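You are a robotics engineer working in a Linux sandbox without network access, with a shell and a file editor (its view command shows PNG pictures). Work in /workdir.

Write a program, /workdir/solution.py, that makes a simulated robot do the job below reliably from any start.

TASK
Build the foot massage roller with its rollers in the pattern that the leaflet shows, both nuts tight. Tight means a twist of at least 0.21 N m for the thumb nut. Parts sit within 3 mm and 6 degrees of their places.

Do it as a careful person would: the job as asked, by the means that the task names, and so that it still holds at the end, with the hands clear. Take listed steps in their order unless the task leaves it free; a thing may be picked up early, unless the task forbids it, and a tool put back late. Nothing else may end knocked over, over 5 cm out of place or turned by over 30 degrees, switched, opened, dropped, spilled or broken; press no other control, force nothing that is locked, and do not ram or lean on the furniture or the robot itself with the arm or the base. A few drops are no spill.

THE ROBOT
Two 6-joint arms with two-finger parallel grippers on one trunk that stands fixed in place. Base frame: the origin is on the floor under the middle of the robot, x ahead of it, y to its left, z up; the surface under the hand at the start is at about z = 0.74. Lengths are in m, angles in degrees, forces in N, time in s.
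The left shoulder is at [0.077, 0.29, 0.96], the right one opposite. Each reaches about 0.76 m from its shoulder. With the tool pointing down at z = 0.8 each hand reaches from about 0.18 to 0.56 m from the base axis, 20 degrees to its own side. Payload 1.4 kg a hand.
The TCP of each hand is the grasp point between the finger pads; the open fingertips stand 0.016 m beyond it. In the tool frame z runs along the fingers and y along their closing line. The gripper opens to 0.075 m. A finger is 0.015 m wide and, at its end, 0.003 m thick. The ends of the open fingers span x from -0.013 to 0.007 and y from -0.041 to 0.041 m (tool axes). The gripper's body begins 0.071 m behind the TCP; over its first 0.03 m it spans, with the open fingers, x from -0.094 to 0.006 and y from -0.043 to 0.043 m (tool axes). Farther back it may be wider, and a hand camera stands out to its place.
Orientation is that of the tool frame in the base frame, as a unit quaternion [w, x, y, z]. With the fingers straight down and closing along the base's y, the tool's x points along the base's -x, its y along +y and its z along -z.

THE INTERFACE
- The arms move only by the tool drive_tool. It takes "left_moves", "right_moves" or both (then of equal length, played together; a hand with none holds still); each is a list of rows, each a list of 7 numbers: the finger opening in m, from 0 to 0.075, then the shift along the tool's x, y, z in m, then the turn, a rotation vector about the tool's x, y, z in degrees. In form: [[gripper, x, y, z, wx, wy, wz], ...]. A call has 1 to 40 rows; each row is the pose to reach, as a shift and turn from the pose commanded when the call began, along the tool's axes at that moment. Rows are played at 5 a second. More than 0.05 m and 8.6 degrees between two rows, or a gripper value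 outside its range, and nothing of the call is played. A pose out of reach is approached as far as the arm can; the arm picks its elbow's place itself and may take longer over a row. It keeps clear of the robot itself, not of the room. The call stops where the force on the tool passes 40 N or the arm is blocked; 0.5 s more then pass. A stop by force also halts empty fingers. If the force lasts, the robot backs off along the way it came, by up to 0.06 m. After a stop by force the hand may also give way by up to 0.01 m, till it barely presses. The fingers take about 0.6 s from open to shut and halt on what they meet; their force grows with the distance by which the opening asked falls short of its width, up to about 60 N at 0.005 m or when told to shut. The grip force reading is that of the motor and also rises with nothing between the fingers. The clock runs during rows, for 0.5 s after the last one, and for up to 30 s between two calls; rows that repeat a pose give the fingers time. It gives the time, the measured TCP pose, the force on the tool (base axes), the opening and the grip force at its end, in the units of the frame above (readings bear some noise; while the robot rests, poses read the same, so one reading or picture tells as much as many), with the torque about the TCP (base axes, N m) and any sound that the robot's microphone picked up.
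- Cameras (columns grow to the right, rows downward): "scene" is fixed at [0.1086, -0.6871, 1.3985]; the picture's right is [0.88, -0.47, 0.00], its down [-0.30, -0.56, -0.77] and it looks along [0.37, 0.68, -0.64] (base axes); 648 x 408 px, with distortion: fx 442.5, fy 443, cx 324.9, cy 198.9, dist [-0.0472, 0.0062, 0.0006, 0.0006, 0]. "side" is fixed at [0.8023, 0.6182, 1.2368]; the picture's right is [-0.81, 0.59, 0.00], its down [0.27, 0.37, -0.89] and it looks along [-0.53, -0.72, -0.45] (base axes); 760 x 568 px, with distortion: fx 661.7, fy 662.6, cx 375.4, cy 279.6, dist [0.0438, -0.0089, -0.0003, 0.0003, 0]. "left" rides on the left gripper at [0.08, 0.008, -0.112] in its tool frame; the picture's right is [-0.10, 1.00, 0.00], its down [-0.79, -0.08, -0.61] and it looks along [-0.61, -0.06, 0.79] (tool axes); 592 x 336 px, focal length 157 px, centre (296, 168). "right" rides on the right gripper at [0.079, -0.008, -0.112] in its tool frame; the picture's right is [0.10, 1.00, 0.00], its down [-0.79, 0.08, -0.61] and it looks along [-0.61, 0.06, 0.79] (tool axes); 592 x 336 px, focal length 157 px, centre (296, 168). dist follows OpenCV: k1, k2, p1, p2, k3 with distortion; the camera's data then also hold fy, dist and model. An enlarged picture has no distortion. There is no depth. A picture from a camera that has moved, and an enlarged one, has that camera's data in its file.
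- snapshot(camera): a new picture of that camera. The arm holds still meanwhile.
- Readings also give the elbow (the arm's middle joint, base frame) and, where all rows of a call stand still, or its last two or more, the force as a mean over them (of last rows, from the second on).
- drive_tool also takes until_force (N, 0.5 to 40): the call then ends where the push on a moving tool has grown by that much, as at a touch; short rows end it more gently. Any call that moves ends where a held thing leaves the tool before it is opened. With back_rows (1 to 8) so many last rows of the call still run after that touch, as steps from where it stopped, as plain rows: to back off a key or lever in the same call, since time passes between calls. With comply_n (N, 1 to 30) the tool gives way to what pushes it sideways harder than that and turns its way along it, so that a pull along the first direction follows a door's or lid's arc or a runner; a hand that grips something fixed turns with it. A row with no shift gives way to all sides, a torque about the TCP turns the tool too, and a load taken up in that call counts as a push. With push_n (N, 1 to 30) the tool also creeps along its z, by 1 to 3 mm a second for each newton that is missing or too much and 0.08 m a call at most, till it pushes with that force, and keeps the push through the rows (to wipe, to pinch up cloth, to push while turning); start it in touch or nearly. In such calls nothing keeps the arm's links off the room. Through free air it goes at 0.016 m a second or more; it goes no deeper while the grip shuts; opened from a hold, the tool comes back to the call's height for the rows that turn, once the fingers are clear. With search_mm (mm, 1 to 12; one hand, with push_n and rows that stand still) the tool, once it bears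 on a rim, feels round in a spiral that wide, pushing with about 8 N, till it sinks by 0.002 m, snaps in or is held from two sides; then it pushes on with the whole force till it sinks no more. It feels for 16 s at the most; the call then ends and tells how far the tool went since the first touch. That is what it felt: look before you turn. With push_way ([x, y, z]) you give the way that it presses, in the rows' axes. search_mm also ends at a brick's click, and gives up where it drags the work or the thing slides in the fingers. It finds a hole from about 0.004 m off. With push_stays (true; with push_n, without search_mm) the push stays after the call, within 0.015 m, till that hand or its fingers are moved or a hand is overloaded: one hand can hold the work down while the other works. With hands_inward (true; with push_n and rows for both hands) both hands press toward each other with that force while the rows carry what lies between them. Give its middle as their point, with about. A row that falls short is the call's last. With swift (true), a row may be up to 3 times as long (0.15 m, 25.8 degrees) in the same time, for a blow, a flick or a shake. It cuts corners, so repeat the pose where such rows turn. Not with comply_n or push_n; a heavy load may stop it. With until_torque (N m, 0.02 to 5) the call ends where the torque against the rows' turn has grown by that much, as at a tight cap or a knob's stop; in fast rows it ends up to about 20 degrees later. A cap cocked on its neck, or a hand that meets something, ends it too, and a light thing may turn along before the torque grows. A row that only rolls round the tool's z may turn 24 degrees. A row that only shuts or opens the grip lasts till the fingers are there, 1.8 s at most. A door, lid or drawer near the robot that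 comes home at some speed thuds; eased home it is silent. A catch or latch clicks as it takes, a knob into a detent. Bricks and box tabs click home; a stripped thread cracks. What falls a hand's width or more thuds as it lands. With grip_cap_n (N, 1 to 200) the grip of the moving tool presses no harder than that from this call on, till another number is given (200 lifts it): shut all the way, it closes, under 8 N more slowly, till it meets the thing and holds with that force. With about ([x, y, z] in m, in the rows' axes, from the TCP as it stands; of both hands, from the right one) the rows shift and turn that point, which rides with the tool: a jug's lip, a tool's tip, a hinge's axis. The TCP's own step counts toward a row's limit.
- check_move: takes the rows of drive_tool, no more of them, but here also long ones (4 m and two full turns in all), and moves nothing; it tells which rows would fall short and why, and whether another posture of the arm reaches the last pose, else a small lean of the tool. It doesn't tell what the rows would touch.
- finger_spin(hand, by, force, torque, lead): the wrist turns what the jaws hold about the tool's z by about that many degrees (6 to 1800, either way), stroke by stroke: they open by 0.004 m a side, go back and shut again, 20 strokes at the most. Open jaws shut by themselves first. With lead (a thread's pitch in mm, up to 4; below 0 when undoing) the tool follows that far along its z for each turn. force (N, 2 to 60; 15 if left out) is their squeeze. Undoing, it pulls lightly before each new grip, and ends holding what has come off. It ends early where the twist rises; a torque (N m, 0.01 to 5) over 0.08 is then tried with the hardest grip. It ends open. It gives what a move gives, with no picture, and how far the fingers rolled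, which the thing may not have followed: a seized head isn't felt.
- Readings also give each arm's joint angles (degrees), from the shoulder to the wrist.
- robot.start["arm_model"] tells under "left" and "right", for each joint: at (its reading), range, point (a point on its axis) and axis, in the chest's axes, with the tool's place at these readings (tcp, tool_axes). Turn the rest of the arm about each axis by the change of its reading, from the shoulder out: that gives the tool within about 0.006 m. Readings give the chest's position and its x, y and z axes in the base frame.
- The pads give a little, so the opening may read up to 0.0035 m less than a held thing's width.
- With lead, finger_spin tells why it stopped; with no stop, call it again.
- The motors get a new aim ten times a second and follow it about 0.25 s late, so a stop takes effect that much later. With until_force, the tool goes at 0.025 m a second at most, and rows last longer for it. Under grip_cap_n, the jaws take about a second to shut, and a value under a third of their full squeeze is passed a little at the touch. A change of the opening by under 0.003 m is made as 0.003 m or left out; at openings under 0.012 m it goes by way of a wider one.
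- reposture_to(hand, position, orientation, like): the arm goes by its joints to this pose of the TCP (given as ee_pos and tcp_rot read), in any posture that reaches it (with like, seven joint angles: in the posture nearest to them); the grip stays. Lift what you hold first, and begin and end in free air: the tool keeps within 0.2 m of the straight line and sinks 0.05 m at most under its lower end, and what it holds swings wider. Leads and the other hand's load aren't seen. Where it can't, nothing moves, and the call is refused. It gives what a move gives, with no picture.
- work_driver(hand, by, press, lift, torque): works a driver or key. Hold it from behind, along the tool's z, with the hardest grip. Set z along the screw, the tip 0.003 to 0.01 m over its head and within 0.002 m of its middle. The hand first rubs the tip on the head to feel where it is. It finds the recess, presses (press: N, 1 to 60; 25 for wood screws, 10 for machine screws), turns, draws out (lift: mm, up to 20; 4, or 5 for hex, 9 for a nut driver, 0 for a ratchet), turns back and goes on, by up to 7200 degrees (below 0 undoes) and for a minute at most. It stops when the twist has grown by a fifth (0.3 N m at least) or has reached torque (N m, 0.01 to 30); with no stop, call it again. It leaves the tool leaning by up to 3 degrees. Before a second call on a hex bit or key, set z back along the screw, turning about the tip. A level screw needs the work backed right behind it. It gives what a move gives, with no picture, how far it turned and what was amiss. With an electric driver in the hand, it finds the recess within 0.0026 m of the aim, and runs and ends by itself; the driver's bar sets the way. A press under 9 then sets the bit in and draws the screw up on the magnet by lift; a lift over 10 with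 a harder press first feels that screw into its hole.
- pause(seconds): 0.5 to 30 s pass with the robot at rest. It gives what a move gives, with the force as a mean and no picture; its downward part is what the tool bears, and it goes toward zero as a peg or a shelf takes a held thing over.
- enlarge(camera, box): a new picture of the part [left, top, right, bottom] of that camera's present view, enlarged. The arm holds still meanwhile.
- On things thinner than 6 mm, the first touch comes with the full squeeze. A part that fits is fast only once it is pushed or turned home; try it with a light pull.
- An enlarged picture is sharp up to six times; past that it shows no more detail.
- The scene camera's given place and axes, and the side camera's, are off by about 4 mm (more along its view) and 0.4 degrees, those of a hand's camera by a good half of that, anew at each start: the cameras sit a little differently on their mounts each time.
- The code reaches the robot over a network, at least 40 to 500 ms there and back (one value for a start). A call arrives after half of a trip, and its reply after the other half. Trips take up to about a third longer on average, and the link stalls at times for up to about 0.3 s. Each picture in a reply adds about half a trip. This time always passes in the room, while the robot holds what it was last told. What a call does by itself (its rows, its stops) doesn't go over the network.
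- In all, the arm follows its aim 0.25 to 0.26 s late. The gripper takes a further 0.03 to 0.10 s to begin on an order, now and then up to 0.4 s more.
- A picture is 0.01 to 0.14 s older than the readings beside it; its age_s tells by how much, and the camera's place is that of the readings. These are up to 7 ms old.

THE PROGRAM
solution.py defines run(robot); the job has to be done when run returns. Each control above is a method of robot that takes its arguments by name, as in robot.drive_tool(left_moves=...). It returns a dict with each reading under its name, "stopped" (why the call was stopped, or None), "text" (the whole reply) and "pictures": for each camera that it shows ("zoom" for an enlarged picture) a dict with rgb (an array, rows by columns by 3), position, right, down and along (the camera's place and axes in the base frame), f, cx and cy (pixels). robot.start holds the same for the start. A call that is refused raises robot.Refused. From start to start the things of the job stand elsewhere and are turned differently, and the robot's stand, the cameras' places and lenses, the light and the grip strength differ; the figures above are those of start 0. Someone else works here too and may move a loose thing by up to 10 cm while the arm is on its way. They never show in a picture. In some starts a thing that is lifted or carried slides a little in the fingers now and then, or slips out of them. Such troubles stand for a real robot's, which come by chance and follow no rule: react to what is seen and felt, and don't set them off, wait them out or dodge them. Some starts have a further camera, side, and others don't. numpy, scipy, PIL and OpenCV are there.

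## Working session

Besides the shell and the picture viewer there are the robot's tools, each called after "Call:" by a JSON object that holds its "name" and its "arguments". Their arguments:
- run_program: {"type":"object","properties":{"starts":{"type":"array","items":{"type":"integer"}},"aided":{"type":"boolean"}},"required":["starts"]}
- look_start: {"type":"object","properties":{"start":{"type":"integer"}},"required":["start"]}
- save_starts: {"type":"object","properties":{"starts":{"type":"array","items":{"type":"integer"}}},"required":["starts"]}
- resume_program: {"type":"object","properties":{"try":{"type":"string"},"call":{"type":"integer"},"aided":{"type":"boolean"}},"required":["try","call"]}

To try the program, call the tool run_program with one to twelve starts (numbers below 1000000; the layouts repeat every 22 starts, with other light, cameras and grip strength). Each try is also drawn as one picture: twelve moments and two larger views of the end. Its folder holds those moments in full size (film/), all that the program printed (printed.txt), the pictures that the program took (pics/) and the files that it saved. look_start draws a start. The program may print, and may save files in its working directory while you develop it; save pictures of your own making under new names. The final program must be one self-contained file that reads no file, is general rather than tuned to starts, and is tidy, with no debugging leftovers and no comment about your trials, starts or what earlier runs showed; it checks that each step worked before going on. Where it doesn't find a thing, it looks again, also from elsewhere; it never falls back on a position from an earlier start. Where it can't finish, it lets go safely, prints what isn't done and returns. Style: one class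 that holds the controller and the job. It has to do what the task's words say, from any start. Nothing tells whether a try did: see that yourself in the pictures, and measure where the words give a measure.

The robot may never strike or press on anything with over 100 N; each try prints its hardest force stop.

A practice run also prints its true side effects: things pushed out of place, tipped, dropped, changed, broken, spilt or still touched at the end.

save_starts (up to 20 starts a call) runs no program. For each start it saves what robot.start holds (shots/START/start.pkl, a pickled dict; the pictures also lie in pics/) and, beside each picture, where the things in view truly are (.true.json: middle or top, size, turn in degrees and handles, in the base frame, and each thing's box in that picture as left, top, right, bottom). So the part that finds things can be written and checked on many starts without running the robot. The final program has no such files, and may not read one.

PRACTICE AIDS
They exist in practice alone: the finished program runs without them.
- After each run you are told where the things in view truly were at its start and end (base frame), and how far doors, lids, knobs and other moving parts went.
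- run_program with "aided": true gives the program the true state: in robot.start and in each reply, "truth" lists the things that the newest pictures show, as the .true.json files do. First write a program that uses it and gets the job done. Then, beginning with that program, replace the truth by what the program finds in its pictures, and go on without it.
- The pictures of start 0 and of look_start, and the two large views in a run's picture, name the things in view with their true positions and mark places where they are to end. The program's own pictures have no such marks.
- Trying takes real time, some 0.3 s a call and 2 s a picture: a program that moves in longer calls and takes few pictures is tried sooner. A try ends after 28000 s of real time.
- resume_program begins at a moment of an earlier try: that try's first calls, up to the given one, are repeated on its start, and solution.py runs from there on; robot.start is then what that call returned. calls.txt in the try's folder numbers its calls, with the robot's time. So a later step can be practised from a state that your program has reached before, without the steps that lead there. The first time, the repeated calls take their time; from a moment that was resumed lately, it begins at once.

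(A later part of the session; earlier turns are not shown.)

```bash
cd /workdir; cut -c1-150 runs/016_start17/notes.txt | head -40; echo; tail -n 42 runs/016_start18/notes.txt | cut -c1-150 | head -26; grep -B3 Traceback runs/016_start0/notes.txt;  grep -h "choose" runs/016_start{0,2}/notes.txt
```

```text
53 t71 [['ribbed', 'fluted', 'fluted', 'ribbed'], ['knobbly', 'knobbly', 'knobbly', 'knobbly'], ['ribbed', 'fluted', 'fluted', 'ribbed']] 19 [ 401. -1
53 t71 MARK 
53 t71 choose axle [ 0.09 -0.2   0.04] right (30, 0.008) 1.52 1.87 0.00 22
59 t112  settle 10.64 1 0.36
61 t116 pick 0.72 7.00
61 t116 MARK held
66 t120  seen ['le', 'ri', 'sc', 'si'] [-1.58 -0.35 -0.06 -0.19 -0.16 -0.  ] 159 0.96
71 t129  settle 5.98 5 0.78
75 t129  seen ['le', 'ri', 'sc', 'si'] [-0.16  0.89 -0.05 -0.12 -0.02 -0.  ] 163 0.93
80 t138  settle 1.29 5 1.29
84 t138  seen ['le', 'ri', 'sc', 'si'] [-0.4  -0.23 -0.53 -0.02  0.13 -0.  ] 162 0.92
86 t143  settle 1.52 2 0.27
90 t143  seen ['le', 'ri', 'sc', 'si'] [ 0.04 -0.06 -0.24 -0.04  0.02  0.  ] 166 0.92
91 t148  lower 6.00 False off [ 1.37  0.55 13.5 ] lag [ 0.88  0.87  7.49  0.21 -0.22 -0.07] [-0.5, -0.8, 5.5] 7.00
96 t149  seen ['le', 'ri', 'sc', 'si'] [ 0.91 -1.31 -0.11  0.11  0.07 -0.  ] 162 0.92
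101 t158  settle 1.67 5 0.99
105 t158  seen ['le', 'ri', 'sc', 'si'] [-0.5   0.4   0.18 -0.02 -0.03  0.  ] 166 0.93
106 t162  lower 6.00 False off [ 0.32 -0.58 11.96] lag [ 0.67 -0.03  5.96  0.03 -0.03 -0.04] [-0.6, 0.7, 5.2] 7.00
111 t163  seen ['le', 'ri', 'sc', 'si'] [ 0.91 -0.47  1.49  0.16 -0.21 -0.  ] 159 0.97
116 t172  settle 1.92 5 0.53
120 t172  seen ['le', 'ri', 'sc', 'si'] [-0.2  -0.14 -0.65 -0.15  0.11 -0.  ] 161 0.95
124 t180  settle 0.93 4 0.36
128 t180  seen ['le', 'ri', 'sc', 'si'] [ 0.06  0.06 -0.04  0.04 -0.   -0.  ] 164 0.96
129 t184  lower 6.00 False off [ 2.27  1.09 14.39] lag [ 1.86  0.69  8.37  0.21 -0.3  -0.08] [-0.2, -0.2, 5.2] 7.00
134 t185  seen ['le', 'ri', 'sc', 'si'] [-0.46 -0.01 -0.89 -0.09  0.13 -0.  ] 167 0.93
139 t194  settle 3.08 5 0.75
143 t194  seen ['le', 'ri', 'sc', 'si'] [-0.09  0.83  0.42 -0.01  0.02 -0.  ] 164 0.94
144 t198  lower 6.00 False off [ 1.07  0.16 13.34] lag [ 0.45 -0.29  7.33  0.11 -0.25 -0.09] [-1.2, -0.3, 4.1] 7.00
149 t200  seen ['le', 'ri', 'sc', 'si'] [-0.51 -0.26 -0.4  -0.07  0.08 -0.  ] 167 0.94
150 t204  lower 6.00 False off [ 3.17  2.19 13.78] lag [ 2.42  1.65  7.7   0.6  -0.85 -0.1 ] [-0.4, -0.4, 3.4] 7.00
155 t205  seen ['le', 'ri', 'sc', 'si'] [-0.12 -0.   -0.49  0.02 -0.02  0.  ] 166 0.94
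159 t213  settle 2.52 4 0.35
163 t213  seen ['le', 'ri', 'sc', 'si'] [-0.    0.42  0.86  0.07 -0.05 -0.  ] 166 0.96
168 t222  settle 0.91 5 3.56
172 t222  seen ['le', 'ri', 'sc', 'si'] [-0.17  0.4  -0.05  0.06  0.01 -0.  ] 166 0.93
176 t229  settle 3.45 4 0.42
180 t229  seen ['le', 'ri', 'sc', 'si'] [-0.4   0.27  0.33 -0.02  0.08  0.  ] 165 0.96
181 t234  lower 6.00 False off [-0.3   0.87 12.72] lag [-0.15  0.49  6.72  0.03  0.01  0.1 ] [-0.2, -0.1, 6.1] 7.00
Traceback (most recent call last):
  File "solution.py", line 1423, in run

401 t441  lower 60.00 True off [ 0.54 -1.99 63.19] lag [ 0.09 -0.35  3.17 -0.1  -0.35 -0.02] [4.4, -0.7, 1.8] 26.80
407 t444 left [ 0.25 -0.11  0.48] [0.08 0.14] 155 0.86 0.40
407 t444 MARK 
407 t444 choose fluted [ 0.02  0.27 -0.  ] left (40, 0.008) 2.06 5.37 0.05 -80
413 t457  settle 11.27 2 0.41
415 t460 pick 0.91 26.40
415 t460 MARK held
420 t465  seen ['le', 'ri', 'sc', 'si'] [ 0.72  4.84 -1.14  1.07  0.25 -0.01] 108 0.79
424 t472  settle 10.01 4 0.87
428 t472  seen ['le', 'ri', 'sc', 'si'] [ 0.05 -0.03  0.42 -0.19 -0.18 -0.  ] 116 0.78
429 t476  lower 100.00 True off [ 0.62  1.4  96.48] lag [ 0.12  1.23 -3.52 -0.05  0.08  0.11] [2.2, 0.3, 1.0] 26.40
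430 t478  lower 75.00 True off [ 0.72  1.69 77.19] lag [ 0.05  0.27  2.18 -0.05 -0.12  0.04] [0.2, 0.2, 1.3] 26.40
431 t480  lower 50.00 False off [ 1.97  0.46 65.8 ] lag [ 1.17 -1.14 15.73 -0.63 -0.04  0.36] [4.1, 0.6, 9.1] 26.40
436 t482  seen ['le', 'ri', 'sc', 'si'] [-0.13  0.19 -0.4   0.67  0.32  0.  ] 116 0.75
437 t486  lower 100.00 True off [-0.22  0.27 95.38] lag [-0.39  0.5  -4.63 -0.1   0.09  0.01] [2.4, -0.8, 1.6] 26.40
438 t488  lower 75.00 True off [ 0.65  0.57 75.06] lag [ 0.84  0.27  0.06 -0.01 -0.13  0.07] [0.9, -0.4, 1.0] 26.40
439 t490  lower 50.00 False off [ 1.58  0.58 66.2 ] lag [ 0.9   0.15 16.1  -0.92 -0.06  0.21] [1.0, 0.8, 7.1] 26.40
444 t492  seen ['le', 'ri', 'sc', 'si'] [ 0.21  0.1  -0.75 -0.33 -0.1   0.  ] 117 0.75
445 t495  settle 1.76 1 0.62
449 t495  seen ['le', 'ri', 'sc', 'si'] [ 0.24  0.02  1.01 -0.44 -0.31  0.  ] 115 0.76
450 t499  lower 100.00 True off [ 0.27 -0.44 99.12] lag [ 0.55 -0.2  -0.89 -0.14 -0.2  -0.1 ] [-0.7, 0.3, 0.8] 26.40
451 t501  lower 75.00 True off [ 1.05  0.11 76.91] lag [ 0.76  0.51  1.9  -0.16 -0.18  0.1 ] [2.4, -0.2, 2.1] 26.40
452 t503  lower 50.00 False off [ 2.11  0.78 74.58] lag [ 1.04  0.79 24.45 -1.19  0.1   0.52] [3.4, 1.5, 10.9] 26.40
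                                 ~~~~~~~~^^^^^^^^^^^
  File "solution.py", line 1365, in insert
    self.glide(arm, self.tool_for(arm, seat, seat.entry + 0.006))
62 t76 choose axle [ 0.08 -0.2   0.04] right (30, 0.008) 1.53 1.87 0.00 20
159 t190 choose axle [ 0.08 -0.15  0.04] right (30, 0.008) 1.47 1.78 0.00 20
188 t221 choose axle [ 0.08 -0.25  0.04] right (30, 0.008) 1.53 1.70 0.00 20
252 t279 choose axle [ 0.08 -0.29  0.04] right (30, 0.008) 1.47 1.96 0.00 0
279 t310 choose ribbed [-0.11  0.23 -0.  ] right (20, 0.008) 2.11 4.33 0.05 90
    thing, take, put = b.choose(seat); b.pick(thing, take); mark(b, 'held'); b.insert(put, seat); b.release(put.arm, seat)
53 t59 choose axle [ 0.08 -0.29  0.04] right (40, 0.008) 1.71 1.91 0.00 60
172 t187 choose axle [ 0.08 -0.25  0.04] right (30, 0.008) 1.53 1.87 0.00 60
279 t270 choose axle [ 0.08 -0.2   0.04] right (30, 0.008) 1.53 1.83 0.00 70
354 t334 choose axle [ 0.08 -0.15  0.04] right (30, 0.008) 1.47 2.14 0.00 10
442 t403 choose ribbed [ 0.05  0.16 -0.  ] left (10, 0.008) 2.06 4.38 0.04 -80
487 t450 choose fluted [-0.01 -0.2  -0.  ] left (30, 0.008) 1.86 4.43 0.04 -80
516 t483 choose fluted [ 0.04 -0.31 -0.  ] right (30, 0.008) 1.86 4.06 0.04 80
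559 t526 choose ribbed [ 0.1   0.26 -0.  ] left (20, 0.008) 1.86 4.32 0.05 -80
598 t569 choose knobbly [ 0.    0.29 -0.  ] left (10, 0.008) 2.07 3.13 0.00 -80
629 t606 choose knobbly [-0.15 -0.3  -0.  ] left (30, 0.008) 1.93 3.03 0.01 -80
    thing, take, put = b.choose(seat); b.pick(thing, take); mark(b, 'held'); b.insert(put, seat); b.release(put.arm, seat)
```

```bash
cd /workdir && ls && wc -l src/*.py *.py && cat src/a_geometry.py
```

```text
__pycache__
build.sh
core.py
dev.py
dv.py
e1.py
e2.py
e3.py
harness.py
lib.py
mk.sh
mont.py
pics
py
rs.sh
runs
shots
solution.py
spy.py
src
start0
tmp
x1.py
x2.py
x3.py
x4.py
   455 src/a_geometry.py
   274 src/b_vision.py
   179 src/c_finding.py
   262 src/d_control.py
    34 src/e_job.py
    47 src/f_survey.py
   130 src/g_hands.py
  1381 core.py
    31 dev.py
    99 dv.py
    13 e1.py
    47 e2.py
    31 e3.py
    45 harness.py
    93 lib.py
    12 mont.py
  1462 solution.py
    22 spy.py
    21 x1.py
    30 x2.py
    14 x3.py
     9 x4.py
  4691 total
"""Builds the foot massage roller: axles, three layers of rollers, top rail and thumb nuts.

Every thing is a body of known shape whose outline is fitted to the pictures. The same fits
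calibrate the cameras and the arms, whose readings are off by millimetres and degrees.
Lengths are in metres; angles are in radians unless they are called yaw, tilt or degrees.
"""
import itertools
import math
from functools import lru_cache
from types import SimpleNamespace as Record

import cv2
import numpy as np
from scipy.spatial import ConvexHull, cKDTree
from scipy.spatial.transform import Rotation

X, Y, Z = np.eye(3)

# ---------------------------------------------------------------------------- the kit

TABLE_Z = 0.740
BOARD_Z = 0.752
BASE_TOP = 0.770
SHOULDER_Z = 0.8675
AXLE_TOP = 0.879
STUD_TOP = 0.894
AXLE_SEATS = (0.051, 0.017, -0.017, -0.051)
STUD_SEATS = (0.086, -0.086)
RACK_SEATS = (0.072, 0.024, -0.024, -0.072)
ROLLERS = ("ribbed", "fluted", "knobbly")

# How the inside of an edge differs from its outside, as a direction in log colour.
ANY, DARK, COOL = range(3)
TONES = np.array([[0, 0, 0], [-0.58, -0.58, -0.58], [-1.2, 0, 1.2]], np.float32)


def piece(half, corner=0.0, at=(0, 0, 0), rings=(), sides=(), rim=None, holes=(), bore=0.0,
          lines=()):
    """An upright prism with rounded corners, and the edges by which it is recognised.

    rings: (height, radius, first degree, last degree, samples, tone), 0 degrees facing the eye.
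    sides: (lowest, highest, radius, samples). rim: the tone of a flat piece's outline.
    lines: (start, end, outward direction, samples) of straight edges that are dark inside.
    """
    marks = [(h, r, a, 0, tone) for h, r, a0, a1, n, tone in rings for a in np.linspace(a0, a1, n)]
    marks += [(h, r, a, 1, ANY) for h0, h1, r, n in sides for h in np.linspace(h0, h1, n)
              for a in (-90, 90)]
    return Record(half=np.array(half), corner=corner, at=np.array(at, float),
                  marks=np.array(marks), rim=rim, holes=holes, bore=bore, lines=lines)


def turned(radius, half_length, **more):
    return piece((radius, radius, half_length), radius, **more)


SHAPES = {
    "ribbed": [turned(0.014, 0.016, sides=[(-0.0128, 0.0128, 0.0139, 5)], rings=[
        (0.016, 0.012, 135, 225, 6, ANY), (0.016, 0.012, -50, 50, 6, ANY),
        (0.015, 0.0044, 60, 300, 9, DARK), (-0.0136, 0.014, -60, 60, 7, ANY),
        *[(rib, 0.014, -45, 45, 4, ANY) for rib in (-0.0068, -0.0004, 0.006)]])],
    "fluted": [turned(0.014, 0.016, sides=[(-0.007, 0.007, 0.0138, 5)], rings=[
        (0.016, 0.0132, 105, 255, 7, ANY), (0.016, 0.0132, -60, 60, 6, ANY),
        (0.015, 0.0044, 60, 300, 9, DARK), (-0.016, 0.0132, -60, 60, 7, ANY)])],
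    "knobbly": [turned(0.014, 0.016, sides=[(-0.012, 0.012, 0.0133, 4)], rings=[
        (0.016, 0.0126, 110, 250, 7, ANY), (0.016, 0.0126, -60, 60, 6, ANY),
        (0.015, 0.0044, 60, 300, 9, DARK), (-0.016, 0.0126, -50, 50, 7, ANY)])],
    "nut": [turned(0.015, 0.007, sides=[(-0.004, 0.004, 0.015, 3)], rings=[
        (0.007, 0.015, 105, 255, 9, ANY), (0.007, 0.015, -60, 60, 6, ANY),
        (0.006, 0.0043, 60, 300, 9, DARK), (-0.007, 0.015, -70, 70, 9, ANY)])],
    "axle": [turned(0.004, 0.062, sides=[(-0.057, 0.057, 0.004, 20)], rings=[
        (0.062, 0.0022, 140, 220, 4, ANY), (-0.0595, 0.004, 40, 65, 2, ANY),
        (-0.0595, 0.004, -65, -40, 2, ANY), (-0.062, 0.0022, -30, 30, 3, ANY)])],
    "rail": [piece((0.022, 0.102, 0.008), 0.016, rim=ANY, holes=AXLE_SEATS + STUD_SEATS,
                   bore=0.0045)],
    "frame": [piece((0.022, 0.102, 0.009), 0.016, (0, 0, -0.009), rim=ANY, holes=AXLE_SEATS,
                    bore=0.0037)]
    + [turned(0.007, 0.04875, at=(0, y, 0.04875), sides=[(-0.044, 0.044, 0.007, 12)],
              rings=[(0.04875, 0.007, -130, 130, 9, ANY)]) for y in STUD_SEATS]
    + [turned(0.004, 0.01325, at=(0, y, 0.11075), sides=[(-0.01, 0.0, 0.004, 3)])
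       for y in STUD_SEATS],
    "rack": [piece((0.014, 0.09, 0.015), 0.003, rim=DARK)],
    "board": [piece((0.135, 0.33, 0.006), 0.001, (-0.02, 0, -0.006), rim=COOL)]
    + [piece((0.006, 0.012, 0.006), at=(x, y, 0.006)) for x in (-0.0285, 0.0285)
       for y in (-0.068, 0.068)]
    + [piece((0.013, 0.006, 0.006), at=(0, y, 0.006)) for y in (-0.1085, 0.1085)],
    "fingertips": [piece((0, 0, 0), lines=[
        ((0.007, s * 0.0406, 0.014), (0.007, s * 0.0445, -0.008), s * Y, 10),
        ((-0.0067, s * 0.0375, 0.013), (-0.0158, s * 0.0375, 0.003), -s * Y, 8),
        ((0.007, s * 0.0381, 0.016), (0.007, s * 0.0392, 0.016), X, 3)]) for s in (-1, 1)],
    "table": [piece((1, 1, 0.02), at=(0, 0, -0.02))],
    "plate": [piece((0.122, 0.43, 0.034))],
    "mast": [turned(0.04, 0.5)],
    "cloth": [turned(0.026, 0.022)],
    "leaflet": [piece((0.1485, 0.21, 0.0005), 0.001, (0.1485, 0, 0), rim=ANY)],
}


def body(kind, p, R=np.eye(3)):
    """A thing with its pose; cov is that pose's uncertainty, or None if fits may not move it."""
    return Record(identity=object(), kind=kind, half=SHAPES[kind][0].half, p=np.array(p, float),
                  R=np.array(R), cov=None, support=0.0, seen=0)


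# ---------------------------------------------------------------------------- rotations

def rot_x(a):
    c, s = math.cos(a), math.sin(a)
    return np.array([[1, 0, 0], [0, c, -s], [0, s, c]])


def rot_y(a):
    c, s = math.cos(a), math.sin(a)
    return np.array([[c, 0, s], [0, 1, 0], [-s, 0, c]])


def rot_z(a):
    c, s = math.cos(a), math.sin(a)
    return np.array([[c, -s, 0], [s, c, 0], [0, 0, 1]])


def rotation(vector):
    return cv2.Rodrigues(np.array(vector, float))[0]


def rotvec(R):
    return Rotation.from_matrix(R).as_rotvec()


def norm(v):
    return np.linalg.norm(v, axis=-1)


def unit(v):
    return v / (norm(v)[..., None] + 1e-12)


def swing(a, b):
    """The least rotation that takes direction a to direction b."""
    axis = np.cross(a, b)
    return rotation(unit(axis) * math.atan2(norm(axis), np.dot(a, b)))


def difference(pose, other):
    """Shift and rotation vector that lead from other to pose."""
    return np.r_[pose[0] - other[0], rotvec(pose[1] @ other[1].T)]


def compose(pose, local):
    return pose[0] + pose[1] @ local[0], pose[1] @ local[1]


def invert(pose):
    return -pose[0] @ pose[1], pose[1].T


def pose_of(thing):
    return thing.p, thing.R


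def raised(pose, height):
    return pose[0] + height * Z, pose[1]


def spread(shift, degrees, axes=np.eye(3), lever=np.zeros(3)):
    """Covariance of a pose from its standard deviations along and about the given axes.

    lever leads to the pose from the point about which it may turn.
    """
    effect = np.block([[axes, np.cross(axes.T, lever).T], [0 * axes, axes]])
    sigma = np.r_[np.ones(3) * shift, np.ones(3) * np.radians(degrees)]
    return effect @ np.diag(sigma ** 2 + 1e-12) @ effect.T


# ---------------------------------------------------------------------------- the arms

SIDE = {"left": 1.0, "right": -1.0}
TOOL_DOWN = np.diag([-1.0, 1.0, -1.0])
JOINT_LOW = np.radians([-148, -88, -58, -178, -88, -118])
JOINT_HIGH = np.radians([148, 118, 85, -2, 88, 118])
LINKS = np.array([[0.02, 0, 0], [0, 0, 0.264], [0.245, 0, 0.06], [0, 0, -0.074], [0, 0, 0],
                  [-0.044, 0, -0.1663]])
JOINT_TURNS = (rot_z, rot_y, rot_y, rot_y, rot_x, rot_z)
JOINT_AXES = (2, 1, 1, 1, 0, 2)
LINK_WEIGHTS = np.array([0, 12, 9, 4.5, 3.5, 6])
MAX_GAP = 0.075


def attitude(yaw, tilt):
    """Tool axes with the fingers leaning ahead by tilt, toward yaw, closing level."""
    return rot_z(math.radians(yaw)) @ rot_y(-math.radians(tilt)) @ TOOL_DOWN


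def heading(direction):
    return math.degrees(math.atan2(direction[1], direction[0]))


def arm_root(hand):
    return np.array([0.06, 0.3 * SIDE[hand], 0.96])


def chain(hand, joints):
    """Places of the six joints and the TCP, the joints' axes, and the tool's axes."""
    R, points, axes = np.eye(3), [arm_root(hand)], []
    for angle, turn, axis, link in zip(joints, JOINT_TURNS, JOINT_AXES, LINKS):
        R = R @ turn(angle)
        axes.append(R[:, axis])
        points.append(points[-1] + R @ link)
    return np.array(points), np.array(axes), R @ TOOL_DOWN


def forward(hand, joints):
    points, _, R = chain(hand, joints)
    return points[-1], R


def inverse(hand, p, R):
    """Joint angles for a tool pose; a pose too far away gives an elbow beyond its range."""
    G = R @ TOOL_DOWN
    wrist = p - G @ LINKS[5] - arm_root(hand)
    base = math.atan2(wrist[1], wrist[0])
    M = rot_z(-base) @ G
    pitch = math.atan2(M[0, 2], M[2, 2])
    out = math.hypot(wrist[0], wrist[1]) - LINKS[0, 0] - LINKS[3, 2] * math.sin(pitch)
    up = wrist[2] - LINKS[3, 2] * math.cos(pitch)
    upper, fore = norm(LINKS[1:3])
    far = min(max(math.hypot(out, up), 0.05), upper + fore - 1e-6)
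    shoulder = math.atan2(out, up) - math.acos((upper ** 2 + far ** 2 - fore ** 2) / (2 * upper * far))
    elbow = (math.pi / 2 + math.atan2(LINKS[2, 2], LINKS[2, 0])
             - math.acos((upper ** 2 + fore ** 2 - far ** 2) / (2 * upper * fore)))
    return np.array([base, shoulder, elbow, pitch - shoulder - elbow,
                     -math.asin(min(max(M[1, 2], -1), 1)), math.atan2(M[1, 0], M[1, 1])])


def joint_room(joints):
    """Degrees left to the nearest joint limit."""
    return math.degrees(min((joints - JOINT_LOW).min(), (JOINT_HIGH - joints).min()))


def within_range(joints):
    margin = math.radians(3)
    return np.clip(joints, JOINT_LOW + margin, JOINT_HIGH - margin)


def joint_path(hand, stations, step=0.035, degrees=7):
    """Evenly spaced joint angles from the first station, through the others, to the last."""
    dense = np.concatenate([np.linspace(a, b, 12) for a, b in zip(stations, stations[1:])])
    rates = np.array([jacobian(hand, a) @ (b - a) for a, b in zip(dense, dense[1:])])
    rows = np.r_[0, np.maximum(norm(rates[:, :3]) / step,
                               np.degrees(norm(rates[:, 3:])) / degrees).cumsum()]
    marks = np.linspace(0, rows[-1], 2 + int(rows[-1]))[1:]
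    return np.array([np.interp(marks, rows, column) for column in dense.T]).T


def jacobian(hand, joints):
    points, axes, _ = chain(hand, joints)
    return np.r_[np.cross(axes, points[-1] - points[:-1]).T, axes.T]


def gravity_load(hand, joints):
    points, axes, _ = chain(hand, joints)
    weights = np.triu(np.tile(LINK_WEIGHTS, (6, 1)))
    lever = weights @ ((points[:-1] + points[1:]) / 2) - weights.sum(1)[:, None] * points[:-1]
    return lever[:, 0] * axes[:, 1] - lever[:, 1] * axes[:, 0]


# An arm's errors: joint offsets, joint play, sag per load, root shift, camera shift and turn.
OFFSET, PLAY, SAG, ROOT, MOUNT, AIM = (slice(0, 6), slice(6, 12), slice(12, 18), slice(18, 21),
                                       slice(21, 24), slice(24, 27))
PLAY_SIGMA = np.radians([0.12, 0.05, 0.06, 0.08, 0.10, 0.08])
ERROR_SIGMA = np.r_[np.radians([0.8, 0.8, 0.8, 2.5, 2.5, 3.0]), PLAY_SIGMA,
                    np.radians([0.001, 0.06, 0.06, 0.5, 0.4, 0.3]), [0.01] * 3, [0.003] * 3,
                    np.radians([0.25] * 3)]


def joint_errors(hand, joints, errors):
    return errors[OFFSET] + errors[PLAY] + errors[SAG] * gravity_load(hand, joints)


def true_pose(hand, joints, errors):
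    """Where the tool is when the joints read so."""
    p, R = forward(hand, joints + joint_errors(hand, joints, errors))
    return p + errors[ROOT], R


def camera_pose(hand, joints, errors, mount):
    p, R = true_pose(hand, joints, errors)
    return p + R @ (mount[0] + errors[MOUNT]), R @ rotation(errors[AIM]) @ mount[1]


def joints_for(hand, pose, errors):
    """What the joints read when the tool is at this pose."""
    joints = inverse(hand, pose[0] - errors[ROOT], pose[1])
    return joints - joint_errors(hand, joints - errors[OFFSET], errors)


# ---------------------------------------------------------------------------- solids

FACETS = 18
PRISM = np.array([[math.cos(a), math.sin(a), 0] for a in np.arange(16) * math.pi / 8] + [Z, -Z])

# Sections of a finger from its tip back: tool z, least tool x, thickness.
FINGER = ((0.016, -0.007, 0.003), (-0.015, -0.034, 0.007), (-0.032, -0.058, 0.013),
          (-0.056, -0.094, 0.022))
FINGER_FRONT = 0.007


def solids(bodies):
    """Each piece of the bodies as the planes (normal, offset) that bound it."""
    found = []
    for thing in bodies:
        normals = PRISM @ thing.R.T
        for part in SHAPES[thing.kind]:
            core = part.half - [part.corner, part.corner, 0]
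            reach = np.abs(PRISM) @ core + part.corner * (PRISM[:, 2] == 0)
            found.append(np.c_[normals, -reach - normals @ (thing.p + thing.R @ part.at)])
    return np.array(found).reshape(-1, FACETS, 4)


def hull_planes(corners):
    planes = np.unique(ConvexHull(corners).equations.round(6), axis=0)
    return planes[np.arange(FACETS) % len(planes)]


def box_corners(*spans):
    return np.array(list(itertools.product(*spans)))


def around(thing, margin):
    """The corners of a box that holds a part."""
    corners = box_corners(*[(-half, half) for half in thing.half + margin])
    return thing.p + (SHAPES[thing.kind][0].at + corners) @ thing.R.T


def skin(corners, step):
    """Points all over the faces of a block whose corners are ordered as box_corners does."""
    shares = box_corners(*[np.linspace(0, 1, 2 + int(norm(corners[7] - corners[7 - k]) / step))
                           for k in (4, 2, 1)])
    shares = shares[np.any(shares % 1 == 0, axis=1), None]
    return np.where(box_corners(*[(0, 1)] * 3), shares, 1 - shares).prod(2) @ corners


@lru_cache(maxsize=None)
def surface(kind):
    """Points all over a part, in its own axes."""
    part = SHAPES[kind][0]
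    points = skin(box_corners(*[(-half, half) for half in part.half]), 0.007)
    core = np.clip(points, -part.half + [part.corner, part.corner, 0],
                   part.half - [part.corner, part.corner, 0])
    return core + unit(points - core) * np.minimum(norm(points - core), part.corner)[:, None]


@lru_cache(maxsize=None)
def gripper_shape(gap_mm):
    """The hand in tool axes: bounding planes of its convex pieces and points on their faces."""
    inner = gap_mm / 2000
    blocks = []
    for side, sections in itertools.product((-1, 1), zip(FINGER, FINGER[1:])):
        blocks.append(np.array([(x, side * y, z) for z, back, thick in sections
                                for x in (back, FINGER_FRONT) for y in (inner, inner + thick)]))
    wide = max(0.046, inner + 0.022)
    blocks.append(box_corners((-0.094, 0.007), (-wide, wide), (-0.07, -0.058)))
    blocks.append(box_corners((-0.094, 0.006), (-0.046, 0.046), (-0.1, -0.07)))
    blocks.append(box_corners((-0.08, -0.01), (-0.034, 0.034), (-0.2, -0.1)))
    blocks.append(box_corners((0.07, 0.104), (-0.02, 0.02), (-0.14, -0.105)))
    return (np.array([hull_planes(corners) for corners in blocks]),
            np.concatenate([skin(corners, 0.007 if corners[:, 2].min() > -0.04 else 0.013)
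                            for corners in blocks]))


def moved_planes(planes, pose):
    normals = planes[..., :3] @ pose[1].T
    return np.concatenate([normals, (planes[..., 3] - normals @ pose[0])[..., None]], axis=-1)


def arm_solids(hand, joints, errors):
    """The links from the root to the wrist, generously."""
    points = chain(hand, joints)[0] + errors[ROOT]
    cube = box_corners(*[(-0.05, 0.05)] * 3)
    ends = [points[0] - 0.08 * Z, *points[1:5]]
    return np.array([hull_planes(np.r_[a + cube, b + cube]) for a, b in zip(ends, ends[1:])])


def distances(points, planes):
    """Distance of each point from the nearest solid; below zero inside one."""
    middle = points.mean(0)
    planes = planes[(planes @ np.r_[middle, 1]).max(1) < norm(points - middle).max() + 0.05]
    if not len(planes):
        return np.full(len(points), 0.05)
    flat = planes.transpose(1, 0, 2).reshape(-1, 4).astype(np.float32)
    height = flat[:, :3] @ points.T.astype(np.float32) + flat[:, 3:]
    return height.reshape(FACETS, len(planes), -1).max(0).min(0)


def patches(points):
    """The points in 64 groups of neighbours, with each group's middle and radius."""
    order = cKDTree(points, leafsize=4).indices
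    groups = points[order[np.linspace(0, len(order) - 1, 64 * (1 + len(order) // 64)).round().astype(int)]]
    groups = np.c_[groups, np.ones(len(groups))].reshape(64, -1, 4)
    middles = groups.mean(1)
    return groups.transpose(0, 2, 1), middles.T, norm(groups - middles[:, None]).max(1)


def clearance(shape, pose, planes, enough=0.03):
    """The least distance between the solids and patches that stand at a pose."""
    groups, middles, radii = shape
    planes = planes.transpose(1, 0, 2).reshape(-1, 4) @ np.r_[np.c_[pose[1], pose[0]], [[0, 0, 0, 1]]]
    rough = (planes @ middles).reshape(FACETS, -1, len(radii)).max(0)
    solid, group = np.nonzero(rough - radii < min(enough, (rough + radii).min()))
    near = planes.reshape(FACETS, -1, 4)[:, solid].transpose(1, 0, 2)
    return (near @ groups[group]).max(1).min(initial=enough)


def in_sight(eye, points, planes, graze=0.0012):
    """Which points can be seen from the eye past the solids."""
    clear = np.ones(len(points), bool)
    if not len(points):
        return clear
    starts = planes @ np.r_[eye, 1] + graze
    corners = box_corners(*zip(points.min(0), points.max(0)))
    beside = (starts > 0) & (starts + (planes[..., :3] @ (corners - eye).T).min(2) > 0)
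    rays = (points - eye).T
    for k in np.flatnonzero((starts.max(1) > 0) & ~beside.any(1)):
        start, front = starts[k, :, None], starts[k] > 0
        behind = np.flatnonzero((start[front] + planes[k, front, :3] @ rays).max(0) < 0)
        rate = planes[k, :, :3] @ rays[:, behind]
        enter = (start[front] / -rate[front]).max(0)
        leave = (-start[~front] / np.maximum(rate[~front], 1e-9)).min(0, initial=1)
        clear[behind[enter < leave]] = False
    return clear


# ---------------------------------------------------------------------------- grasps

# How far above a part's middle the fingertips end.
TIP_HEIGHTS = {"axle": 0.032, "rail": -0.004, "nut": -0.0035, **dict.fromkeys(ROLLERS, -0.006)}


@lru_cache(maxsize=None)
def pinch(kind, spin, tilt, depth):
    """The tool's pose in the axes of a part that it holds across its axis, at this tool z."""
    R, lean = attitude(spin, tilt), math.radians(tilt)
    height = TIP_HEIGHTS[kind] + 0.01 * max(math.sin(lean), 0) + (0.016 - depth) * math.cos(lean)
    return height * Z - R @ [-0.003, 0, depth], R


def grasps(thing):
    """The tool poses that take a part from above, each with its style: tilt and depth."""
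    for R, tilt, depth, spin in itertools.product(
            (thing.R, thing.R @ rot_x(math.pi)), range(-90, 81, 10),
            (0.008,) if thing.kind in ("rail", "nut") else (0.008, 0.012),
            (90, 270) if thing.kind == "rail" else range(0, 360, 10)):
        if R[2, 2] > -0.7:
            pose = compose((thing.p, R), pinch(thing.kind, spin, tilt, depth))
            if pose[1][2, 2] < -0.15:
                yield (tilt, depth), pose
```

```bash
cd /workdir && cat src/b_vision.py
```

```text
# ---------------------------------------------------------------------------- outlines

def round_outline(part, centres, axis, eye):
    """Edge samples of a turned piece, for one centre or for many."""
    to_eye = eye - centres
    height = (to_eye @ axis)[..., None]
    radial = to_eye - height * axis
    up = (np.where(height < 0, -1, 1) * axis)[..., None, :]
    front = unit(radial)[..., None, :]
    across = np.cross(up, front)
    h, r, degrees, on_side, tone = part.marks.T
    hidden = np.arcsin(np.minimum(part.corner / (norm(radial) + 1e-9), 0.8))[..., None]
    angle = (np.radians(degrees) - hidden * np.sin(np.radians(degrees)))[..., None]
    outward = np.cos(angle) * front + np.sin(angle) * across
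    tangent = np.where(on_side[:, None] > 0, up, np.cross(up, outward))
    points = centres[..., None, :] + h[:, None] * up + r[:, None] * outward
    return points, tangent, outward, tone.astype(int)


def flat_outline(part, centre, R, eye):
    """Edge samples of a flat piece: its rims and the holes in its upper face."""
    (a, b, c), r = part.half, part.corner
    step = max(0.007, b / 25)
    flat = [((s * a, y, 0), s * X) for s in (-1, 1) for y in np.arange(r - b + 0.003, b - r, step)]
    flat += [((x, s * b, 0), s * Y) for s in (-1, 1) for x in np.arange(r - a + 0.002, a - r, step)]
    for angle in np.radians(np.arange(11.25, 360, 22.5)) if r > 0.01 else ():
        out = rot_z(angle)[:, 0]
        flat.append((np.sign(out) * [a - r, b - r, 0] + r * out, out))
    points, outward = np.array(flat).transpose(1, 0, 2)
    facing = np.sum((R.T @ (eye - centre) - points) * outward, axis=1) > 0
    upper = ~facing | (part.rim == ANY)
    points = np.r_[points[upper] + c * Z, points[facing] - c * Z]
    outward = np.r_[outward[upper], outward[facing]]
    tone = np.full(len(points), part.rim)
    for y in part.holes:
        points = np.r_[points, y * Y + c * Z + part.bore * PRISM[:16:2]]
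        outward = np.r_[outward, PRISM[:16:2]]
        tone = np.r_[tone, [DARK] * 8]
    return centre + points @ R.T, np.cross(Z, outward) @ R.T, outward @ R.T, tone


def outline(thing, eye):
    """Points on a body's edges with their tangents, outward directions and tones."""
    found = []
    for part in SHAPES[thing.kind]:
        centre = thing.p + thing.R @ part.at
        if len(part.marks):
            found.append(round_outline(part, centre, thing.R[:, 2], eye))
        elif part.rim is not None:
            found.append(flat_outline(part, centre, thing.R, eye))
        for start, end, outward, count in part.lines:
            points = centre + np.linspace(start, end, count) @ thing.R.T
            found.append((points, unit(np.gradient(points, axis=0)), [thing.R @ outward] * count,
                          [DARK] * count))
    return [np.concatenate(column) for column in zip(*found)]


# ---------------------------------------------------------------------------- pictures

# Makes differences of colour count for more than differences of brightness.
VIVID = (4 * np.eye(3) - 1).astype(np.float32)


def picture(data):
    """A camera's reply as a picture without distortion, with pixel centres at whole numbers."""
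    rgb = np.ascontiguousarray(data["rgb"])
    f, centre = data["f"], np.array([data["cx"], data["cy"]]) - 0.5
    if np.any(data.get("dist", 0)):
        lens = np.array([[f, 0, centre[0]], [0, data["fy"], centre[1]], [0, 0, 1]])
        plain = np.array([[f, 0, centre[0]], [0, f, centre[1]], [0, 0, 1]])
        rgb = cv2.undistort(rgb, lens, np.array(data["dist"], float), None, plain)
    return Record(rgb=rgb, f=f, centre=centre, size=np.array(rgb.shape[1::-1]), fields={})


def stated_pose(data):
    axes = np.c_[data["right"], data["down"], data["along"]]
    return np.array(data["position"], float), Rotation.from_matrix(axes).as_matrix()


def project(pic, local):
    """Pixels of points that are given in the camera's axes."""
    return pic.centre + pic.f * local[..., :2] / np.maximum(local[..., 2:], 1e-4)


def within(pic, pixels, margin=3):
    return np.all((pixels > margin) & (pixels < pic.size - 1 - margin), axis=-1)


def box_around(lens, view, points):
    """The part of a camera's picture that holds the points, or None if they are not in it."""
    pixels = project(lens, (points - view.p) @ view.R)
    middle = (pixels.min(0) + pixels.max(0)) / 2
    half = np.maximum(np.ptp(pixels, axis=0) / 2 + 2, lens.size / 12)
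    low, high = np.clip([middle - half, middle + half], 0, lens.size).astype(int)
    return [*low.tolist(), *high.tolist()] if (high - low).min() > 30 else None


def image_direction(local, direction):
    return unit(direction[..., :2] * local[..., 2:] - local[..., :2] * direction[..., 2:])


def look_up(image, pixels):
    at = np.clip(pixels + 0.5, 0, np.array(image.shape[1::-1]) - 1).astype(int)
    return image[at[..., 1], at[..., 0]]


def edge_field(pic, blur):
    """Per pixel, the doubled angle of the edge's normal, of length 1 on a distinct edge."""
    if blur not in pic.fields:
        tones = cv2.GaussianBlur(np.log(pic.rgb + np.float32(25)), (0, 0), blur) @ VIVID
        gx, gy = (cv2.Sobel(tones, cv2.CV_32F, *order, scale=blur / 8) for order in ((1, 0), (0, 1)))
        xx, xy, yy = (gx * gx).sum(2), (gx * gy).sum(2), (gy * gy).sum(2)
        pic.fields[blur] = np.dstack([xx - yy, 2 * xy]) / (xx + yy + 0.07 ** 2)[..., None]
    return pic.fields[blur]


def agreement(pic, local, tangent, blur):
    """How well edge samples (camera axes) lie along the picture's edges, and which are in it."""
    pixels = project(pic, local)
    field = look_up(edge_field(pic, blur), pixels)
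    t = image_direction(local, tangent)
    score = (field[..., 0] * (t[..., 1] ** 2 - t[..., 0] ** 2)
             - field[..., 1] * 2 * t[..., 0] * t[..., 1])
    inside = within(pic, pixels)
    return score * inside, inside


def blur_for(pic, distance, tolerance):
    """The blur at which edges that are off by the tolerance still count."""
    return float(2 ** np.clip(round(math.log2(0.6 * tolerance * pic.f / distance)), 0, 4))


def find_edges(pic, pixels, normals, tone, reach):
    """Offset along each normal to the likeliest edge within reach, and that edge's weight."""
    half = int(min(1.6 * reach.max(), 60)) + 3
    steps = np.arange(-half, half + 1)
    line = pixels[:, None] + steps[:, None] * normals[:, None]
    along = (normals[:, ::-1] * [1, -1])[:, None]
    profile = np.mean([cv2.remap(pic.rgb, (line + k * along).astype(np.float32), None,
                                 cv2.INTER_LINEAR, borderMode=cv2.BORDER_REPLICATE)
                       for k in (-1.5, -0.5, 0.5, 1.5)], axis=0, dtype=np.float32)
    kernel = np.array([[-0.25, -0.5, 0, 0.5, 0.25]], np.float32)
    slope = norm(cv2.filter2D(profile, -1, kernel))
    contrast = cv2.filter2D(np.log(profile + 25), -1, -kernel)
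    strength = np.where((tone == ANY)[:, None], norm(contrast),
                        np.einsum("nsc,nc->ns", contrast, TONES[tone]))[:, 1:-1]
    before, here, after = slope[:, :-2], slope[:, 1:-1], slope[:, 2:]
    offset = steps[1:-1] + 0.5 * (before - after) / np.minimum(before - 2 * here + after, -1e-6)
    far = np.abs(offset) / reach[:, None]
    peak = (here >= before) & (here > after) & (strength > 0.045) & (far < 1.6)
    merit = peak * np.sqrt(np.clip(strength, 0, 0.5)) * np.exp(-0.5 * np.minimum(far, 9) ** 2)
    rows, best = np.arange(len(pixels)), merit.argmax(1)
    weight = peak[rows, best] * np.clip(strength[rows, best] / 0.15, 0, 1)
    return offset[rows, best] * (weight > 0), weight


def edge_residuals(view, pic, samples, reach):
    """Distances from samples to the edges found, as (points, sideways directions, distances,
    weights, noise), all in the room's axes and units."""
    points, tangent, outward, tone = samples
    local = (points - view.p) @ view.R
    keep = within(pic, project(pic, local))
    if not keep.any():
        return None
    local = local[keep]
    normals = image_direction(local, tangent[keep] @ view.R)[:, ::-1] * [1, -1]
    inward = np.sum(normals * image_direction(local, outward[keep] @ view.R), axis=1) < 0
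    normals[inward] *= -1
    sideways = np.c_[normals, -np.sum(normals * local[:, :2], axis=1) / local[:, 2]]
    pixel = local[:, 2] / pic.f / norm(sideways)
    offset, weight = find_edges(pic, project(pic, local), normals, tone[keep],
                                np.maximum(reach / pixel, 1.2))
    return (points[keep], unit(sideways) @ view.R.T, offset * pixel, weight,
            np.hypot(0.35 * pixel, 0.00015))


def narrowing(reach):
    """How far from the outlines a fit looks for edges, round by round."""
    return [*(reach * 0.6 ** np.arange(max(1, round(math.log(0.0006 / reach, 0.6))))), 0.0006]


def fit(views, things, scenery, reaches):
    """Moves the views and things that have a covariance till outlines and pictures agree.

    Their covariances shrink accordingly, and each thing learns how many of its edge samples
    were in sight (seen) and what share of them was found (support).
    """
    free = [item for item in (*views, *things) if item.cov is not None]
    slot = {id(item): slice(6 * k, 6 * k + 6) for k, item in enumerate(free)}
    priors = [((item.p, item.R), np.linalg.inv(item.cov)) for item in free]
    for reach in reaches:
        planes = solids({id(item): item for item in (*things, *scenery)}.values())
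        blocks = [(None, np.zeros((0, 6 * len(free))), *np.zeros((3, 0)))]
        for view, thing in itertools.product(views, things):
            samples = outline(thing, view.p)
            visible = in_sight(view.p, samples[0], np.r_[planes, view.blockers])
            for pic in view.pictures:
                found = edge_residuals(view, pic, [column[visible] for column in samples], reach)
                if found:
                    points, sideways, *rest = found
                    rows = np.zeros((len(points), 6 * len(free)))
                    for item, sign in ((thing, 1), (view, -1)):
                        if item.cov is not None:
                            rows[:, slot[id(item)]] = sign * np.c_[
                                sideways, np.cross(points - item.p, sideways)]
                    blocks.append((thing, rows, *rest))
        rows, miss, weight, noise = (np.concatenate(column) for column in list(zip(*blocks))[1:])
        belief, pull = np.zeros((6 * len(free),) * 2), np.zeros(6 * len(free))
        for item, (pose, certainty) in zip(free, priors):
            belief[slot[id(item)], slot[id(item)]] = certainty
            pull[slot[id(item)]] = certainty @ difference(pose, (item.p, item.R))
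        step = np.zeros(6 * len(free))
        for width in reach * np.array([1, 0.5, 0.25, 0.12, 0.12]):
            outlier = ((miss - rows @ step) / np.hypot(width, 1.5 * noise)) ** 2
            weighted = rows.T * (weight / (1 + outlier) ** 2 / (2 * noise) ** 2)
            certainty = belief + weighted @ rows
            step = np.linalg.solve(certainty, pull + weighted @ miss)
        for item in free:
            change = step[slot[id(item)]]
            item.p, item.R = item.p + change[:3], rotation(change[3:]) @ item.R
    covariance = np.linalg.inv(certainty)
    for item in free:
        item.cov = covariance[slot[id(item)], slot[id(item)]]
    for thing in things:
        hits = [(weight > 0) & (np.abs(miss - rows @ step) < 0.0003 + 2 * noise)
                for owner, rows, miss, weight, noise in blocks if owner is thing]
        thing.seen = sum(map(len, hits))
        thing.support = sum(map(np.sum, hits)) / max(thing.seen, 1)


def visible_outline(view, things, scenery):
    points, tangent = (np.concatenate(column) for column in
                       list(zip(*[outline(thing, view.p) for thing in things]))[:2])
    keep = in_sight(view.p, points, np.r_[solids([*things, *scenery]), view.blockers])
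    return points[keep], tangent[keep]


def grid(*spans, step):
    """All combinations of offsets within plus and minus each span."""
    return box_corners(*[np.arange(-int(span / step), int(span / step) + 1) * step for span in spans])


def seek(views, things, scenery, shifts, turns, tolerance, reluctance=0):
    """Shifts and turns the things together, about the first, to where they match best."""
    pivot = things[0].p
    total, count = np.zeros((2, len(turns), len(shifts)))
    for view in views:
        points, tangent = visible_outline(view, things, scenery)
        stride = 1 + len(points) // 150
        for (k, turn), pic in itertools.product(enumerate(turns), view.pictures):
            local = ((points[::stride] - pivot) @ turn.T + pivot - view.p) @ view.R
            score, inside = agreement(pic, local + (shifts @ view.R)[:, None],
                                      tangent[::stride] @ turn.T @ view.R,
                                      blur_for(pic, norm(pivot - view.p), tolerance))
            total[k] += score.sum(1)
            count[k] += inside.sum(1)
    merit = total / np.maximum(count, 0.7 * count.max() + 1)
    moves = np.hypot(norm(shifts), 0.05 * norm(rotvec(turns))[:, None])
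    k, best = np.unravel_index((merit - reluctance * moves).argmax(), merit.shape)
    for thing in things:
        thing.p, thing.R = pivot + turns[k] @ (thing.p - pivot) + shifts[best], turns[k] @ thing.R
    return merit[k, best]


def best_view_turn(view, things, pivot, span, step):
    """The turn of a view about the pivot, within span, that matches the things best."""
    points, tangent = (column[::2] for column in visible_outline(view, things, []))
    turns = Rotation.from_rotvec(grid(span, span, span, step=step)).as_matrix()
    pic = view.pictures[0]
    score, _ = agreement(pic, ((points - pivot) @ turns + pivot - view.p) @ view.R,
                         tangent @ turns @ view.R, blur_for(pic, 1, 1.5 * step))
    return turns[score.sum(1).argmax()]
```

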